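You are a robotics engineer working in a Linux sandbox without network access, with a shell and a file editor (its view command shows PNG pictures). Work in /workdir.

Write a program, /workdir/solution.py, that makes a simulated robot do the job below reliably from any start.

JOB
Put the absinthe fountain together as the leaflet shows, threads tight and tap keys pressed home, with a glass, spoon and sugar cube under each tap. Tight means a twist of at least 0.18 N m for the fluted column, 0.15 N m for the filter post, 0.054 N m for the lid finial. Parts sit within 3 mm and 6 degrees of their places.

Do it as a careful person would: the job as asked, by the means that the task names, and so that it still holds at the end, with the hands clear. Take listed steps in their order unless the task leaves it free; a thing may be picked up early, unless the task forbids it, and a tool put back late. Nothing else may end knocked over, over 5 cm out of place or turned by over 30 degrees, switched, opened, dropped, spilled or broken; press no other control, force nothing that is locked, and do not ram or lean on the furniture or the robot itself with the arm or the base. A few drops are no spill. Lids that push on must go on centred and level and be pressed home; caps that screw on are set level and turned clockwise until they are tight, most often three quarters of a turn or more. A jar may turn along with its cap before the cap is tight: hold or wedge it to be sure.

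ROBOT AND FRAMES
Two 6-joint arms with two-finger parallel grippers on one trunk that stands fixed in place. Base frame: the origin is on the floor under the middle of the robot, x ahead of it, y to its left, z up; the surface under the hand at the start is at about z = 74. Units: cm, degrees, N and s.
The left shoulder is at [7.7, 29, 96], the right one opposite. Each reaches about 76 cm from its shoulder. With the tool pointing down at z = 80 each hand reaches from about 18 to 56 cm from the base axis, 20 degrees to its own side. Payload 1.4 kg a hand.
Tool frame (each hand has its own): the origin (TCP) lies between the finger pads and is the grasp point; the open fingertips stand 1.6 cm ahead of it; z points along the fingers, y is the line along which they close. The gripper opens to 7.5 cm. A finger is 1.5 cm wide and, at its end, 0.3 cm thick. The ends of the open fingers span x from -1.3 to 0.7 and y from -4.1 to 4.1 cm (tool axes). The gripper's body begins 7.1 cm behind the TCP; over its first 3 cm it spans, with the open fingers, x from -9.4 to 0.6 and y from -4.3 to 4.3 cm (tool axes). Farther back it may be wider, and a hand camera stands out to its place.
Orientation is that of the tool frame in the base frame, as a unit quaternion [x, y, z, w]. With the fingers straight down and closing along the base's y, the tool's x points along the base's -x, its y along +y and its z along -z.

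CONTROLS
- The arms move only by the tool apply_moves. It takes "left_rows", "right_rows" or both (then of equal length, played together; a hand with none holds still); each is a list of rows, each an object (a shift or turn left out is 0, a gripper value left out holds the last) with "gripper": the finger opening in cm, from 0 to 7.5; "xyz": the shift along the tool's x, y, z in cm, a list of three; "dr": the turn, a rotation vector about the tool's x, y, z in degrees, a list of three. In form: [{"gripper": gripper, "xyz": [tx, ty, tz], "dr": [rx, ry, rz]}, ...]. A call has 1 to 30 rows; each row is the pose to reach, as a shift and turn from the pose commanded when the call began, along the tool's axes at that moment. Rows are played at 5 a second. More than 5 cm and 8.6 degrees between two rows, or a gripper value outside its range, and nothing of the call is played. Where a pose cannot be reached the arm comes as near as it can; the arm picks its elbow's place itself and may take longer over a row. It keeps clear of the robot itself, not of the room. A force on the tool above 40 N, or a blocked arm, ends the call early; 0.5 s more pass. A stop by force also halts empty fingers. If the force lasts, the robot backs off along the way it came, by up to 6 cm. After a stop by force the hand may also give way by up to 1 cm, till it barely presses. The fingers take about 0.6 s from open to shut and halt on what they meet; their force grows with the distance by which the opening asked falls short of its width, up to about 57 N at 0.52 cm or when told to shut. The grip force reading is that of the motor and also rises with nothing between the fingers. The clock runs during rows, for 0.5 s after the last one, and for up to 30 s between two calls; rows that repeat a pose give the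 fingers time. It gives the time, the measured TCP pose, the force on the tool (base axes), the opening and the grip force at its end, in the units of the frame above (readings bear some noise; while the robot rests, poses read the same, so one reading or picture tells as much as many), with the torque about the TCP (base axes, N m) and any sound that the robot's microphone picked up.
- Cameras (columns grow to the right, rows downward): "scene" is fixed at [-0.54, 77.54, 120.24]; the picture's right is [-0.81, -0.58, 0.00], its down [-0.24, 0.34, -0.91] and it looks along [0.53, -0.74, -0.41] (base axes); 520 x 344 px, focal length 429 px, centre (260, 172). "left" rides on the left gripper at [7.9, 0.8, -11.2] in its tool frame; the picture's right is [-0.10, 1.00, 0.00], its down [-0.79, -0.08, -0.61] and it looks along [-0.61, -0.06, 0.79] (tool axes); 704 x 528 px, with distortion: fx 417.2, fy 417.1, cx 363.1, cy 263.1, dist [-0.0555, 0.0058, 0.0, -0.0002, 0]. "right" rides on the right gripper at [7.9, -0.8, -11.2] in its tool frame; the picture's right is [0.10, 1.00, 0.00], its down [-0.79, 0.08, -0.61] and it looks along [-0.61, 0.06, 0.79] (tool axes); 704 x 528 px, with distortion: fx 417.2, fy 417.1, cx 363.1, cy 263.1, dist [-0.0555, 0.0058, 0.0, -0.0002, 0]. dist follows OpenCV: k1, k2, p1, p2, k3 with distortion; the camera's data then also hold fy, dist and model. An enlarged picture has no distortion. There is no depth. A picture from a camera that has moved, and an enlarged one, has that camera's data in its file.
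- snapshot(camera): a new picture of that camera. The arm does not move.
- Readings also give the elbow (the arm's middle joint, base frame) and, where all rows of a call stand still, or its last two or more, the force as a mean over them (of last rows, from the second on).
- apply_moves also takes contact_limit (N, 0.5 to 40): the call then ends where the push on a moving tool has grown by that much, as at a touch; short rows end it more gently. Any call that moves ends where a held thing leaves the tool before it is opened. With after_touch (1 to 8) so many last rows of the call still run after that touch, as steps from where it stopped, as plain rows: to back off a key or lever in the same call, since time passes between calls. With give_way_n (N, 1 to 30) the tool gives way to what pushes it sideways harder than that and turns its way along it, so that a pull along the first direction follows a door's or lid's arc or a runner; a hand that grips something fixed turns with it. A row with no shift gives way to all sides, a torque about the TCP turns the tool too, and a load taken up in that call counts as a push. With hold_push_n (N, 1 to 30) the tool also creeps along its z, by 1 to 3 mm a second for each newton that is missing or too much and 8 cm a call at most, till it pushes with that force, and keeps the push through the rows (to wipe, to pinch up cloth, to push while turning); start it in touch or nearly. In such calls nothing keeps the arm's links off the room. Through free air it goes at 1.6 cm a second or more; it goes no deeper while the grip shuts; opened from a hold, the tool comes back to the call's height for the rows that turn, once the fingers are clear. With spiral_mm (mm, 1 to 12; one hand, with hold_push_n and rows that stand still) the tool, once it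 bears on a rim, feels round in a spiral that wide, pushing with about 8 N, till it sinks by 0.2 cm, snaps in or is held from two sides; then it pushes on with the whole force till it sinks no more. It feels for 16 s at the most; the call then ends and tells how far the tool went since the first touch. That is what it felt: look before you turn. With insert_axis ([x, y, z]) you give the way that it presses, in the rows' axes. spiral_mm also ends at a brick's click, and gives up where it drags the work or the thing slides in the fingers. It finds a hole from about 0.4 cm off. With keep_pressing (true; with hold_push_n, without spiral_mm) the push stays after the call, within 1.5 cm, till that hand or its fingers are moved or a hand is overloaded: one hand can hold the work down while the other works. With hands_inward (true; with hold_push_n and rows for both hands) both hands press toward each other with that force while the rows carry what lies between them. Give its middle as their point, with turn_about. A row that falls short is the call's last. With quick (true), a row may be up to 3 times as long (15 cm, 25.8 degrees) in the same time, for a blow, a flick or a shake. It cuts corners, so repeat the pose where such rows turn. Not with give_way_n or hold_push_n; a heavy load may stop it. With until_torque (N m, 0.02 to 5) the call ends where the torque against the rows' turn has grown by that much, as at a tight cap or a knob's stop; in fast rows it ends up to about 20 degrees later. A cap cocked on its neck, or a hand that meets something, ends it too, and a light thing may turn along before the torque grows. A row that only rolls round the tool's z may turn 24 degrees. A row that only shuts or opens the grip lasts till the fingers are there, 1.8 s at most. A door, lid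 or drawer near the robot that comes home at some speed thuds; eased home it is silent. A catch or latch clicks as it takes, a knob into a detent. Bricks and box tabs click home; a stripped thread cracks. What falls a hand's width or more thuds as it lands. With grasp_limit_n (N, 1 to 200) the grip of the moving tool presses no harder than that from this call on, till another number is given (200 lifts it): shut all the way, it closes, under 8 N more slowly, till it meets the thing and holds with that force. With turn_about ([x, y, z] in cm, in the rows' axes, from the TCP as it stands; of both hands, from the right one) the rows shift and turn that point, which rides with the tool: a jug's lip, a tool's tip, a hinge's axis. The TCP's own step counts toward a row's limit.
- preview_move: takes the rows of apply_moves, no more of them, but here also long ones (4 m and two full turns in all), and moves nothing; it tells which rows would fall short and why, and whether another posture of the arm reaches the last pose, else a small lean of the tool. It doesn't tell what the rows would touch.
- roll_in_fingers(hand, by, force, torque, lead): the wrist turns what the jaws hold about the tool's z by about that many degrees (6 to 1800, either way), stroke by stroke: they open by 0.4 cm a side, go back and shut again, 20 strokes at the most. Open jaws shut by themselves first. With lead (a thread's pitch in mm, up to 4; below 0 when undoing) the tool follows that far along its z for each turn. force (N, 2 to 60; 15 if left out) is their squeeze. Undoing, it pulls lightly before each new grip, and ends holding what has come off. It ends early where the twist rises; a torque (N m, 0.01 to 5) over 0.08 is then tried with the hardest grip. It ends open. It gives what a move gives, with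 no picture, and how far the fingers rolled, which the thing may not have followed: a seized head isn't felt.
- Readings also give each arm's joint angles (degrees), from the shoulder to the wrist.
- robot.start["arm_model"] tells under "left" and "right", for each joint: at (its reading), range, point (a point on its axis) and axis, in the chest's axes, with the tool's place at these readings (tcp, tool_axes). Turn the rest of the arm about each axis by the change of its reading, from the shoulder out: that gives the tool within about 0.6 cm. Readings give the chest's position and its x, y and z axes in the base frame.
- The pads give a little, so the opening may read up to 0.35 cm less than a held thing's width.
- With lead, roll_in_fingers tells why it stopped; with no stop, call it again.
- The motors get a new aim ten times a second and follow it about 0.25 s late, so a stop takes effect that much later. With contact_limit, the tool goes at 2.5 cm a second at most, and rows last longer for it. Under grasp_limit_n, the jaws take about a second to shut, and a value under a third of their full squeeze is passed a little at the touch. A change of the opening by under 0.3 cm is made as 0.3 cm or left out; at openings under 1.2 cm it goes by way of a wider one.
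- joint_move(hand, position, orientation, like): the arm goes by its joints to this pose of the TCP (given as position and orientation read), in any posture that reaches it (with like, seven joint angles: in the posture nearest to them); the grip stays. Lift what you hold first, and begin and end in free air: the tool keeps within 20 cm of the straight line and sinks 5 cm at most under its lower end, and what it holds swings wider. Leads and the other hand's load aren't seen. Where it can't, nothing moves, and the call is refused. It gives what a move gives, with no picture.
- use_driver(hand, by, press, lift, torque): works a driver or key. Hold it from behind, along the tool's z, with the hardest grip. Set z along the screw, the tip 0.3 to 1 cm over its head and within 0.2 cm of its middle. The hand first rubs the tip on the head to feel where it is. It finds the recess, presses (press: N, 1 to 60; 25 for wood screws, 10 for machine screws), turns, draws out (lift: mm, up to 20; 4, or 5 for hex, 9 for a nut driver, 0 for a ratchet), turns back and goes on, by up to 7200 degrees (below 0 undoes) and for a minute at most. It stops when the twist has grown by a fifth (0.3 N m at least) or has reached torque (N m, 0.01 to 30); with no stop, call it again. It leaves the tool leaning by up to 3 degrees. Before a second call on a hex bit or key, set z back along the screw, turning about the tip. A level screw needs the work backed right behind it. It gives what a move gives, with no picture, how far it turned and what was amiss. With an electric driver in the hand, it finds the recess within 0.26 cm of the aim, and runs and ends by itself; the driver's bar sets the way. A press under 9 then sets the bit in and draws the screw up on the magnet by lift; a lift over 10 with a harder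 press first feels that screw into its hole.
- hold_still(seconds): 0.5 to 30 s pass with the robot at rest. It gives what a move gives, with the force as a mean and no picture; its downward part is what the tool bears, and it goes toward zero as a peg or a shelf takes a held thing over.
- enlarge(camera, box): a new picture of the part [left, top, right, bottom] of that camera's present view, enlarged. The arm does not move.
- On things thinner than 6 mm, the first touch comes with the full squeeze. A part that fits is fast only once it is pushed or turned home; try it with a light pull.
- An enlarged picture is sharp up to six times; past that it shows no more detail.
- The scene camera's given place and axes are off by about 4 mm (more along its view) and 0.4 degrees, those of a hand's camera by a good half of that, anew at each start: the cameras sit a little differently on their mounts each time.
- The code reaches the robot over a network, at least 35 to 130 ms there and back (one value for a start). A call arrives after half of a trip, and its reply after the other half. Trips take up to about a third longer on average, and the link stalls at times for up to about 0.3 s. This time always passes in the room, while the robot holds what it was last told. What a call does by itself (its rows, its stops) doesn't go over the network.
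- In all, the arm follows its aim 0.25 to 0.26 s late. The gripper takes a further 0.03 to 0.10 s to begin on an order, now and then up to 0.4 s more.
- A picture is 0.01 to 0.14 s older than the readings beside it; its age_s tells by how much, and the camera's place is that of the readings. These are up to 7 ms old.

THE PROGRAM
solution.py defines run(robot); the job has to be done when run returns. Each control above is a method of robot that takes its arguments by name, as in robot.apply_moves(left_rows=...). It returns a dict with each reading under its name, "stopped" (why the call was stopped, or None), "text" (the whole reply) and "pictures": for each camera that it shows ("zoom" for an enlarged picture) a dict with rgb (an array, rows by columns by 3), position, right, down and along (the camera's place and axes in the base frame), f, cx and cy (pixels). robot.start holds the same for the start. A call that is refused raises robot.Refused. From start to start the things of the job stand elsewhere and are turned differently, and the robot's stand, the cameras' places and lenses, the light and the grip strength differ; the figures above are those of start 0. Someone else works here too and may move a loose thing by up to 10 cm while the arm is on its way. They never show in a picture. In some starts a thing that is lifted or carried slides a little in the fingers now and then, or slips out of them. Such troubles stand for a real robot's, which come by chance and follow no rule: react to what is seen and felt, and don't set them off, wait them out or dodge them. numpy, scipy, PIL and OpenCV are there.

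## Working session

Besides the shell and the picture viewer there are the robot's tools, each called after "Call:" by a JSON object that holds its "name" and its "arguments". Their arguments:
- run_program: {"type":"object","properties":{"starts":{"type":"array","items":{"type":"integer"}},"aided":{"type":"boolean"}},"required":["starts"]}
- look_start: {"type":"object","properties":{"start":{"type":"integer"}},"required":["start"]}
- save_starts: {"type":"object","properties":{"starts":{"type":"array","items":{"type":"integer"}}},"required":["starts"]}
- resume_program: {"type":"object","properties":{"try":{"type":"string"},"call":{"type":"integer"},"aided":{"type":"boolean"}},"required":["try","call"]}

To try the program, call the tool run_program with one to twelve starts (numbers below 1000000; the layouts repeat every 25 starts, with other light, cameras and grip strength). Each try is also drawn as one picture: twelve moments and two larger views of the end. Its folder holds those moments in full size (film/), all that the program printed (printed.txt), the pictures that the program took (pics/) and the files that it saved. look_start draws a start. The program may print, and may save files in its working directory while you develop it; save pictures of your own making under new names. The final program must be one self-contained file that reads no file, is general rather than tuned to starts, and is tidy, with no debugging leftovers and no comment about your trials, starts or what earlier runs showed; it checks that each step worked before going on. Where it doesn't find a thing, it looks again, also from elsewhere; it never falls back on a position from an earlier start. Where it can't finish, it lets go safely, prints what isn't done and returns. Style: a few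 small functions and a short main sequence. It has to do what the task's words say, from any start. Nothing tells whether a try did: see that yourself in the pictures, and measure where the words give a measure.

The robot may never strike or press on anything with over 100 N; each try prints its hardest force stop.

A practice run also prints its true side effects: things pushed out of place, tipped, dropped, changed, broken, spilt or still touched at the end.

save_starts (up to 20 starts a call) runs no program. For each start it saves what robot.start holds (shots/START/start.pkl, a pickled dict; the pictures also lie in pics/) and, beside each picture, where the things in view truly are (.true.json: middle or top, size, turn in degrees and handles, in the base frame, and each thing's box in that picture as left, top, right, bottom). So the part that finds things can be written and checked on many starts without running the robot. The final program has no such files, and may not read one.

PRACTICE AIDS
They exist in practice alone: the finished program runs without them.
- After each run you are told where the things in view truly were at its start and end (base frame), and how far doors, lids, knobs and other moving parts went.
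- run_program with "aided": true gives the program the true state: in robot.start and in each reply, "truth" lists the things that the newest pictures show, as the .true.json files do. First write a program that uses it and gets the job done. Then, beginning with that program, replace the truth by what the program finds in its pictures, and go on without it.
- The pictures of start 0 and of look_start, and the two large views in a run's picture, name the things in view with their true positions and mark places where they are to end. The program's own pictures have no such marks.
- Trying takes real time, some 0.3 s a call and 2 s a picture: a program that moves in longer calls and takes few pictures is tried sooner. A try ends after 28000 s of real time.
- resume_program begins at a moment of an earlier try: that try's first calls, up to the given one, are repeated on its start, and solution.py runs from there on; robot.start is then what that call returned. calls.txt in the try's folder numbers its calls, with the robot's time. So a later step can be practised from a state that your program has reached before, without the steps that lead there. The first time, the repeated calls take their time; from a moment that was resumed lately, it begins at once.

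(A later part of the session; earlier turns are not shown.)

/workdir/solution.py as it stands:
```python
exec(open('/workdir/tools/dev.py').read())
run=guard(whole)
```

```bash
cd /workdir; cat tools/dev.py; cat tools/trace*.py | head -250; cat tools/build.py
```

```text
exec(open('/workdir/tools/lib.py').read())
import traceback, io
DEV=dict(calls=0,pics=0,log=None,t0=time.time(),rt=0,truth=None,save=True,last=None,names=[],yaws={})
def log(*a):
    if DEV['log'] is None: DEV['log']=open('log.txt','w')
    print('[%d]'%DEV['calls'],*a,file=DEV['log'],flush=True)
class Rec:
    def __init__(s,robot): s.r=robot; s.start=robot.start; s.Refused=robot.Refused
    def __getattr__(s,n):
        def f(**k):
            t=time.time()
            try: r=getattr(s.r,n)(**k)
            finally: DEV['calls']+=1; DEV['rt']+=time.time()-t
            if 'truth' in r: DEV['truth']=r['truth']['things'] if isinstance(r['truth'],dict) else r['truth']
            if 'truth' in r:
                y={t['name'].split()[-1]:t['yaw'] for t in DEV['truth'] if t['centre'][2]>86.3 and t['name'].split()[-1] in('column','crosspiece','lid','post','finial') or 'plinth' in t['name']}
                ch={k:v for k,v in y.items() if DEV.setdefault('yaws',{}).get(k)!=v}; DEV['yaws'].update(y)
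                if ch: log('YAW',ch)
            if 'until_torque' in k: log('TORQUE',[(a,r[a+'_torque'][2]) for a in('left','right') if a+'_rows' in k],r['stopped'])
            if n in('snapshot','enlarge'):
                DEV['pics']+=1
            else:
                DEV['last']=r
                for line in r['text'].splitlines():
                    if any(w in line.lower() for w in('sound','heard','click','thud','crack','stopp','out of reach','leant')): log('TEXT',line)
            return r
        return f
class Pick(pickle.Pickler):
    def persistent_id(s,o):
        if isinstance(o,Shape): return ([k for k,v in SHAPES.items() if v is o]+['none'])[0]
        if isinstance(o,Rec): return 'robot'
class Unp(pickle.Unpickler):
    def persistent_load(s,k): return s.robot if k=='robot' else SHAPES.get(k)
    def find_class(s,m,n): return globals()[n] if n in ('World','Arm','Body','Joints','Filter','Picture','Place','Hold','Hull','Move') else super().find_class(m,n)
def checkpoint(w,name):
    import types
    m=sys.modules.setdefault(World.__module__,types.ModuleType(World.__module__))
    for c in(World,Arm,Body,Joints,Filter,Picture,Place,Hold,Hull,Move): setattr(m,c.__name__,c)
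    key=tuple(round(float(v),2) for a in('left','right') for v in DEV['last'][a+'_position'])
    with open('ck_%s_%d.pkl'%(name,DEV['calls']),'wb') as f: pickle.dump((key,DEV['calls'],DEV['last']['time_s']),f); Pick(f).dump(w)
    log('CHECKPOINT',name)
def patch(w):
    w.wary=False; w.cameras=[w.scene]+[a.camera for a in w.arms]
    for a in w.arms: a.state=(a.tool.read,a.opening); a.trimmed=getattr(a,'trimmed',a.tool.angles)
    for t in w.things: t.home=getattr(t,'home',t.pose)
    for t in w.things: t.steps=getattr(t,'steps',0)
    if not hasattr(w,'parts'):
        for t in w.things: t.mishaps=0
        for a in w.arms: a.hold=None
        w.parts=[t for k,*_ in LEAFLET for t in sorted(w.things,key=lambda t:(t in w.loose,w.loose.index(t) if t in w.loose else 0)) if t.kind==k]
    return w
def resume(robot):
    key=np.array([v for a in('left','right') for v in robot.start.get(a+'_position',[0]*3)])
    for p in sorted(glob.glob('/workdir/runs/*/ck_*.pkl'),reverse=True):
        with open(p,'rb') as f:
            k,n,t=pickle.load(f)
            if abs(key-k).max()<.05:
                u=Unp(f); u.robot=robot; w=patch(u.load()); DEV['calls']=n; DEV['last']=robot.start; print('resumed',p[14:]); return w
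    raise SystemExit('no checkpoint')
def mark(w,name):
    r=w.robot.hold_still(seconds=.5)
    for a in w.arms: a.sense(r)
    checkpoint(w,name)
_measure=World.measure
def measure(w,picture,thing,*a,**k):
    before=inv(picture.camera.pose)@thing.pose
    fit=_measure(w,picture,thing,*a,**k); fit.used=fit.score>SEEN
    if not hasattr(picture,'free') and DEV['save']:
        if not hasattr(picture,'im'): picture.im=bgr(picture); picture.n=DEV['calls']; picture.fits=[]
        bl=w.blockers(picture.camera,thing)
        px=visible_edges(picture,thing.shape,fit.pose,bl)[0]
        for u in px: cv2.circle(picture.im,tuple((u*16).astype(int)),22,(0,255,0) if fit.used else (0,0,255),-1,cv2.LINE_AA,4)
        os.makedirs('ov',exist_ok=True); cv2.imwrite('ov/%04d.jpg'%picture.n,picture.im)
        d=apply(fit.pose,thing.shape.middle)-apply(before,thing.shape.middle)
        log('  see',picture.camera.kind,thing.kind,'%.2f/%.2f n=%d'%(fit.score,fit.least,len(px)),'shift',d,'turn %.1f'%norm(fit.twist[:3]))
        picture.fits.append((thing.kind,fit.pose,fit.score,[(t.kind,inv(picture.camera.pose)@t.pose) for t in w.things if t is not thing],[T for s,T in bl[-11:]]))
        with open('ov/%04d.pkl'%picture.n,'wb') as f: pickle.dump(dict(f=picture.f,centre=picture.centre,warp=picture.warp,cam=picture.camera.kind,pose=picture.camera.pose,fits=picture.fits,jpg=cv2.imencode('.jpg',picture.rgb,[1,95])[1]),f)
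    return fit
World.measure=measure
def traced(name,show=lambda *a,**k:''):
    owner,attr=(globals()[name.split('.')[0]],name.split('.')[1]) if '.' in name else (None,name)
    f=getattr(owner,attr) if owner else globals()[attr]
    def g(*a,**k):
        try: r=f(*a,**k)
        except Failed as e: log(attr,'FAILED',e); raise
        log(attr,show(r,*a,**k)); return r
    setattr(owner,attr,g) if owner else globals().__setitem__(attr,g)
def miss(arm,goal): return 'miss %s %.1fdeg'%(arm.tool.pose[:3,3]-goal[:3,3],norm(turn_of(inv(goal)@arm.tool.pose)))
traced('Arm.slide',lambda r,arm,goal,*a,**k:'%s %s %s F%s'%(arm.name,miss(arm,goal),a,np.array(r[arm.name+'_ft_force'])))
traced('Arm.travel',lambda r,arm,goal,*a,**k:'%s to %s %s'%(arm.name,goal[:3,3],miss(arm,goal)))
traced('Arm.grip',lambda r,arm,*a,**k:'%s %s -> %.2f %.1fN'%(arm.name,a,arm.opening,DEV['last'][arm.name+'_grasp_force']))
for _f in sorted(glob.glob('/workdir/tools/trace*.py')): exec(open(_f).read())
def begin(robot):
    robot=Rec(robot)
    if robot.start.get('time_s',1)>0: return resume(robot)
    w=World(robot); find_things(w)
    r=robot.hold_still(seconds=.5)
    for a in w.arms: a.sense(r)
    assign_places(w); log('stock',[(t.kind,np.round(t.position,1).tolist(),round(lean(t.pose))) for t in w.things])
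    checkpoint(w,'stock'); return w
_print=print
def print(*a,**k):
    if a and str(a[0])=='Trouble:': DEV.setdefault('troubles',[]).append(str(a[1]))
    else: _print(*a,**k)
def guard(f):
    def run(robot):
        try: f(begin(robot))
        except Failed as e: print('FAILED',e); log(traceback.format_exc())
        import resource
        print(dict(collections.Counter(t for t in DEV.get('troubles',[]) if 'rolled' not in t)))
        print('calls',DEV['calls'],'pics',DEV['pics'],'real %.0f robot %.0f cpu %.0f mem %.0f'%(time.time()-DEV['t0'],DEV['rt'],time.process_time(),resource.getrusage(0).ru_maxrss/1e3))
    return run
def whole(w):
    if not getattr(w,'fetched',0):
        clear_ways(w); log('FETCHED')
        w.fetched=1
    assemble(w)
    w.stand_back()
    print('END',[t.kind for t in w.loose]); mark(w,'end')
def get(w,kind): return [t for t in w.things if t.kind==kind][0]
traced('lower',lambda r,arm,place,seat,h,*a:'to %.2f %s got %.2f lateral %s'%(h,a,r,(inv(place.pose@seat)@arm.held.pose)[:2,3]))
traced('feel_round',lambda r,arm,place,seat,rad:'%.2f got %.2f lateral %s'%(rad,height_over(place,seat,arm.held),(inv(place.pose@seat)@arm.held.pose)[:2,3]))
traced('align',lambda r,w,arm,place,seat,h,near:'%s'%untwist(inv(place.pose@rise(h)@seat)@arm.held.pose))
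def show(p): return 'NONE' if p is None else '%s %s %s pitch %.0f merit %.1f to %s'%(p.thing.kind,p.arm.name,p.hold.use,np.degrees(np.arcsin(-p.hold.pose[2,2])),p.merit,'goal' if p.place is p.thing.place else p.place.pose[:3,3])
traced('next_move',lambda r,*a,**k:show(r))
traced('carry',lambda r,w,m:'%s off %s'%(m.thing.kind,untwist(inv(m.place.pose)@m.thing.pose)))
traced('plan_strokes',lambda r,w,t:'%s pitch %.0f arc %s'%(r[0].name,np.degrees(np.arcsin(-r[1].pose[2,2])),r[2][[0,-1]]))
traced('stroke',lambda r,arm,t,*a,**k:'Tz %d h %.3f'%(r,height_over(t.place,np.eye(4),t)))
traced('find_again',lambda r,w,t:'%s at %s lean %.0f'%(t.kind,t.position,lean(t.pose)))
traced('Space.detour',lambda r,sp,a,b,need,s:'need %s %s'%(need,r and len(r)))
_pick=pick
def pick(w,m):
    b=m.arm.bias.copy(); g=Arm.glide; st={}
    def glide(s,*a):
        st['b']=s.bias.copy(); g(s,*a)
    Arm.glide=glide
    try: _pick(w,m)
    finally: Arm.glide=g
    arm=m.arm; d=(arm.bias-st['b']); d=d+np.clip(d*7/3,-.21,.21); L=levers(arm.side,arm.tool.angles,apply(arm.held.local,arm.held.shape.middle))@UP/100/STIFFNESS
    log('weight',m.thing.kind,'%.2f'%(WEIGHTS.get(m.thing.kind,0)+(L*d/DEAD_BAND**2).sum()/(L*L/DEAD_BAND**2).sum()),'in hand off',untwist(m.grip@m.thing.local))
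_recover=recover
def recover(w,mishap):
    log('MISHAP',mishap,''.join(traceback.format_tb(mishap.__traceback__)).count('File') and [f.name for f in traceback.extract_tb(mishap.__traceback__) if f.name!='g'])
    _recover(w,mishap)
_mount=mount
def mount(w,part):
    r=_mount(w,part)
    if not r or part.kind in THREADS or part.kind=='key':
        if r: log('off',part.kind,untwist(inv(part.place.pose)@part.pose))
        was=w.loose; w.loose=was[1:] if r else was; mark(w,part.kind+'done'*bool(r)); w.loose=was
    return r
traced('is_there',lambda r,w,t:'%s %s %s'%(t.kind,r,t.position))
_TopView=TopView; _take_stock=take_stock; _seek=seek
def dump(name,obj):
    import types
    m=sys.modules.setdefault(World.__module__,types.ModuleType(World.__module__))
    for c in(World,Arm,Body,Joints,Filter,Picture,Place,Hold,Hull,Move): setattr(m,c.__name__,c)
    with open(name,'wb') as f: Pick(f).dump(obj)
def take_stock(w,pics):
    import fcntl,gc,ctypes
    if isinstance(w.robot,Rec): dump('first.pkl',(w,pics))
    with open('/tmp/stock%d.lock'%(os.getpid()%2),'w') as f:
        fcntl.flock(f,fcntl.LOCK_EX); _take_stock(w,pics); pics.clear(); gc.collect(); ctypes.CDLL('libc.so.6').malloc_trim(0)
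def seek(w,view,kinds,allowed,lost=None):
    if lost and isinstance(w.robot,Rec): dump('again_%d.pkl'%DEV['calls'],(w,view.pictures,view.area,lost))
    for k,T,fit in _seek(w,view,kinds,allowed,lost):
        if lost or fit<.36: log('seek',k,T[:3,3],'%.2f'%fit,len(view.pictures))
        yield k,T,fit
def log_truth():
    for t in DEV['truth'] or []: log('  TRUTH',t['name'],t['centre'],t['yaw'],t['tilt'],t['foot_top_z'])
_recover2=recover
def recover(w,mishap):
    log_truth(); _recover2(w,mishap)
traced('perch',lambda r,arm,place,seat:'%s %s %s'%(arm.held.kind,r,offset(place,seat,arm.held)))
_follow=Arm.follow
def follow(arm,path,*a,**k):
    b=arm.bias.copy(); q0=arm.tool.angles.copy()
    try: return _follow(arm,path,*a,**k)
    finally:
        with open('joints.txt','a') as f: print(DEV['calls'],arm.name,len(path),*np.r_[q0,path[max(0,len(path)-4)],path[-1],arm.tool.angles,arm.command,arm.tool.read,b].round(3),file=f)
Arm.follow=follow
# practice only: opens the fingers on the way, to exercise the recovery code
STRESS={25:['knop','lid','sugar','spoon'],27:['column','key','saucer'],28:['foot','post','finial','spoon'],
        30:['crosspiece','gasket','sugar'],32:['column','knop','key'],34:['crosspiece','post','finial']}
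_m=__import__('re').search(r'start(\d+)$',os.getcwd()); DROPS=list(STRESS.get(int(_m.group(1)),[])) if _m else []
_rs=np.random.default_rng(int(_m.group(1)) if _m else 0)
_follow_s=Arm.follow
def follow_s(arm,path,*a,**k):
    if arm.held is not None and arm.held.kind in DROPS and len(path)>9 and any(f.name=='travel' for f in traceback.extract_stack()):
        DROPS.remove(arm.held.kind); n=int(_rs.integers(2,9))
        _follow_s(arm,path[:n]); log('STRESS drop',arm.held.kind,'from',arm.held.position,'rows',n)
        arm.play([arm.command]*3,min(WIDE,arm.opening+2.5))
        raise Lost(arm.held,"a thing slipped from the fingers")
    return _follow_s(arm,path,*a,**k)
Arm.follow=follow_s
# practice only: sets the crosspiece askew, to exercise square_up
SKEWS={52:5,56:-6}; _skew=SKEWS.get(int(_m.group(1)) if _m else 0,0)
_assign_s=assign_places
def assign_places(w):
    _assign_s(w)
    if _skew: c=[t for t in w.things if t.kind=='crosspiece'][0]; c.place.seat=c.place.seat@spin(_skew); w.unskew=_skew
_square_s=square_up
def square_up(w,c):
    if getattr(w,'unskew',0): c.place.seat=c.place.seat@spin(-w.unskew); w.unskew=0; log('STRESS skew')
    _square_s(w,c)
traced('skew',lambda r,*a:'%.2f'%r)
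import glob,sys
def source(dev=True):
    return ''.join(open(f).read() for f in sorted(glob.glob('/workdir/src/[a-y]_*.py')))
if __name__=='__main__':
    s=source()
    for f in sys.argv[1:]: s+='\n\n'+open(f).read()
    open('/workdir/solution.py','w').write(s); compile(s,'solution.py','exec'); print(len(s.splitlines()),'lines')
```

```bash
cd /workdir; cat tools/ed.py; cat tools/sim.py; cat tools/lib.py | head -40
```

```text
def sub(f,a,b):
    f='/workdir/'+f; s=open(f).read(); assert s.count(a)==1,(f,a,s.count(a)); open(f,'w').write(s.replace(a,b))
def cut(f,a,b,new):
    f='/workdir/'+f; s=open(f).read(); i=s.index(a); j=s.index(b,i) if b else len(s); open(f,'w').write(s[:i]+new+s[j:])
# offline whole job with ideal arms and eyes: sim.py LAYOUT..
exec(open('/workdir/tools/lib.py').read())
import traceback
OUT=[]; V=os.environ.get('V')
def say(*a):
    OUT.append(' '.join(map(str,a)))
    if V: print(*a,flush=True)
class Unp(pickle.Unpickler):
    def persistent_load(s,k): return None if k=='robot' else SHAPES.get(k)
    def find_class(s,m,n): return globals()[n] if n in ('World','Arm','Body','Joints','Filter','Picture','Place','Hold','Hull','Move') else super().find_class(m,n)
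def jump(arm,q,opening=None):
    for _ in range(2): arm.tool.sense(arm.tool.reading_for(q))
    if opening is not None: arm.opening=arm.hold.width if opening==0 and arm.hold else opening
    A,B=(np.concatenate([apply(T,s.cloud) for s,T in a.bodywork()]) for a in arm.world.arms); d=cKDTree(A).query(B,distance_upper_bound=3)[0].min()
    if d<1.5 and hasattr(arm.world,'tag'): say('ARMS %.1f'%d,arm.name,arm.world.tag,'/'.join(f.name for f in traceback.extract_stack()[-7:-2]),';')
    arm.state=(arm.tool.read,arm.opening); return {'text':'snap'}
Arm.follow=lambda arm,path,push=0,opening=None,*a,**k:jump(arm,path[-1],opening)
Arm.grip=lambda arm,opening,*a,**k:jump(arm,arm.tool.angles,opening)
Arm.trim=lambda *a:None
def look(w,cameras,things,focus):
    ok=any(len(w.shown(c,focus)[0])>.2*len(focus) for c in cameras)
    return dict.fromkeys(things,1.*ok)
World.look=look
has_stayed=lambda w,t:True
def stroke(arm,thing,arc,*a):
    arc_path(arm,thing,arc); thing.local=thing.place.seat.copy(); return True
def find_again(w,thing):
    with w.aloft(): n=len(list(w.circle_round([thing],ground(thing.shape,thing.pose)[:3,3],5)))
    if n<5: say('views',n)
    if thing.parent is None: G=ground(thing.shape,thing.pose); thing.local=G@pose((*RNG.normal(0,.6,2),0),(0,0,RNG.normal(0,float(os.environ.get('YAW',20)))))@inv(G)@thing.local
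_carry=carry
def carry(w,p):
    tag='%s:%s%s'%(p.thing.kind[:4],p.arm.name[0],'G' if p.hold.use=='grab' else '%.0f'%np.degrees(np.arcsin(-p.hold.pose[2,2])))+('/%.0f'%p.merit)+('' if p.place is p.thing.place else '>')
    if V or p.merit<-2.5 or p.place is not p.thing.place: say(tag)
    w.tag=tag; _carry(w,p)
_recover=recover
def recover(w,m):
    if 'rolled' not in str(m): say('!!',getattr(w,'tag',''),m,'/'.join(f.name for f in traceback.extract_tb(m.__traceback__)[2:] if f.name!='carry'),';')
    _recover(w,m)
_square_up=square_up
def square_up(w,c):
    if os.environ.get('SKEW') and not getattr(w,'skewed',0): w.skewed=1; c.local=c.local@spin(4); w.tag='square'
    _square_up(w,c)
_print=print
def print(*a,**k):
    if a[0]!='Trouble:': _print(*a,**k)
def world_of(s):
    w=Unp(open(f'/workdir/tmp/world{s}.pkl','rb')).load(); w.wary=False; w.loose=[]; w.cameras=[w.scene]+[a.camera for a in w.arms]
    if s==15: c=[t for t in w.things if t.kind=='column'][0]; r=[t for t in w.things if t.kind=='rack'][0]; c.local=pose((35.18,26.53,TABLE),(0,0,93.6))@rest_pose('column',94.3,1.1)
    for a in w.arms: jump(a,a.solve(mirrored(a.side,*PARKED)),0)
    assign_places(w); return w
def go(s):
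    global RNG; RNG=np.random.default_rng(int(os.environ.get('SEED',0))); OUT.clear(); t=time.time(); w=world_of(s)
    try: clear_ways(w); say('|'); assemble(w); [w.park(a) for a in w.arms]; res='OK'
    except Failed as e: res='FAILED %s'%e; pickle.dump([(t.kind,t.pose) for t in w.things],open(f'/workdir/tmp/fail{s}.pkl','wb'))
    o=[k+('x%d'%n if n>1 else '') for k,n in((k,len(list(g))) for k,g in itertools.groupby(OUT))]
    print(s,res,'%.0fs'%(time.time()-t),' '.join(o)[:900],flush=True); return w
if __name__=='__main__':
    for s in map(int,sys.argv[1:]): go(s)
import sys,pickle,json,time,glob,os
sys.path.insert(0,'/workdir/tools')
for _f in sorted(glob.glob('/workdir/src/[a-y]_*.py')): exec(compile(open(_f).read(),_f,'exec'))
from rect import hcat,vcat
np.set_printoptions(precision=2,suppress=True,linewidth=200)
def overlay(im,picture,shape,T,blockers=(),col=(0,0,255),sc=1):
    px,_,_=visible_edges(picture,shape,T,blockers)
    for u in px: cv2.circle(im,tuple((((u+.5)*sc-.5)*16).astype(int)),8,col,-1,cv2.LINE_AA,4)
    return px
def bgr(p,sc=1,g=1.3): return cv2.resize(np.clip(p.rgb[:,:,::-1]*g,0,255).astype(np.uint8),None,fx=sc,fy=sc,interpolation=cv2.INTER_CUBIC if sc>=1 else cv2.INTER_AREA)
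def campose(c):
    T=np.eye(4); T[:3,:3]=Rotation.from_matrix(np.c_[c['right'],c['down'],c['along']]).as_matrix(); T[:3,3]=c['position']; return T
KIND={'marble plinth':'plinth','bell foot':'foot','green knop':'knop','tap crosspiece':'crosspiece','rubber gasket':'gasket','fountain bowl':'bowl','domed lid':'lid','pewter saucer':'saucer','absinthe glass':'glass','slotted spoon':'spoon','sugar cube':'sugar','fluted column':'column'}
def truth(s):
    out={}
    for c in['scene','left','right']:
        for t in json.load(open(f'/workdir/shots/{s}/pics/000_{c}.true.json'))['things']:
            if t['name'] in KIND:
                T=pose(t['centre'][:2]+[t['foot_top_z'][0]],(0,0,t['yaw']))
                if 'spoon' in t['name']: T=T@pose((-2.78,0,0))
                out[str(t['centre'])]=(KIND[t['name']],T)
    return list(out.values())
def scatter(x,y,xl,yl,w=260,h=260,grid=.5,title=''):
    im=np.full((h,w,3),255,np.uint8); X=lambda v:int((v-xl[0])/(xl[1]-xl[0])*w); Y=lambda v:int(h-(v-yl[0])/(yl[1]-yl[0])*h)
    for g in np.arange(-40,41)*grid:
        c=(0,0,0) if g==0 else (215,215,215); cv2.line(im,(X(g),0),(X(g),h),c); cv2.line(im,(0,Y(g)),(w,Y(g)),c)
    for a,b in zip(x,y): cv2.circle(im,(X(a),Y(b)),2,(200,0,0),-1)
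    cv2.putText(im,title,(3,12),0,.4,(0,0,200)); cv2.rectangle(im,(0,0),(w-1,h-1),(0,0,0)); return im
```

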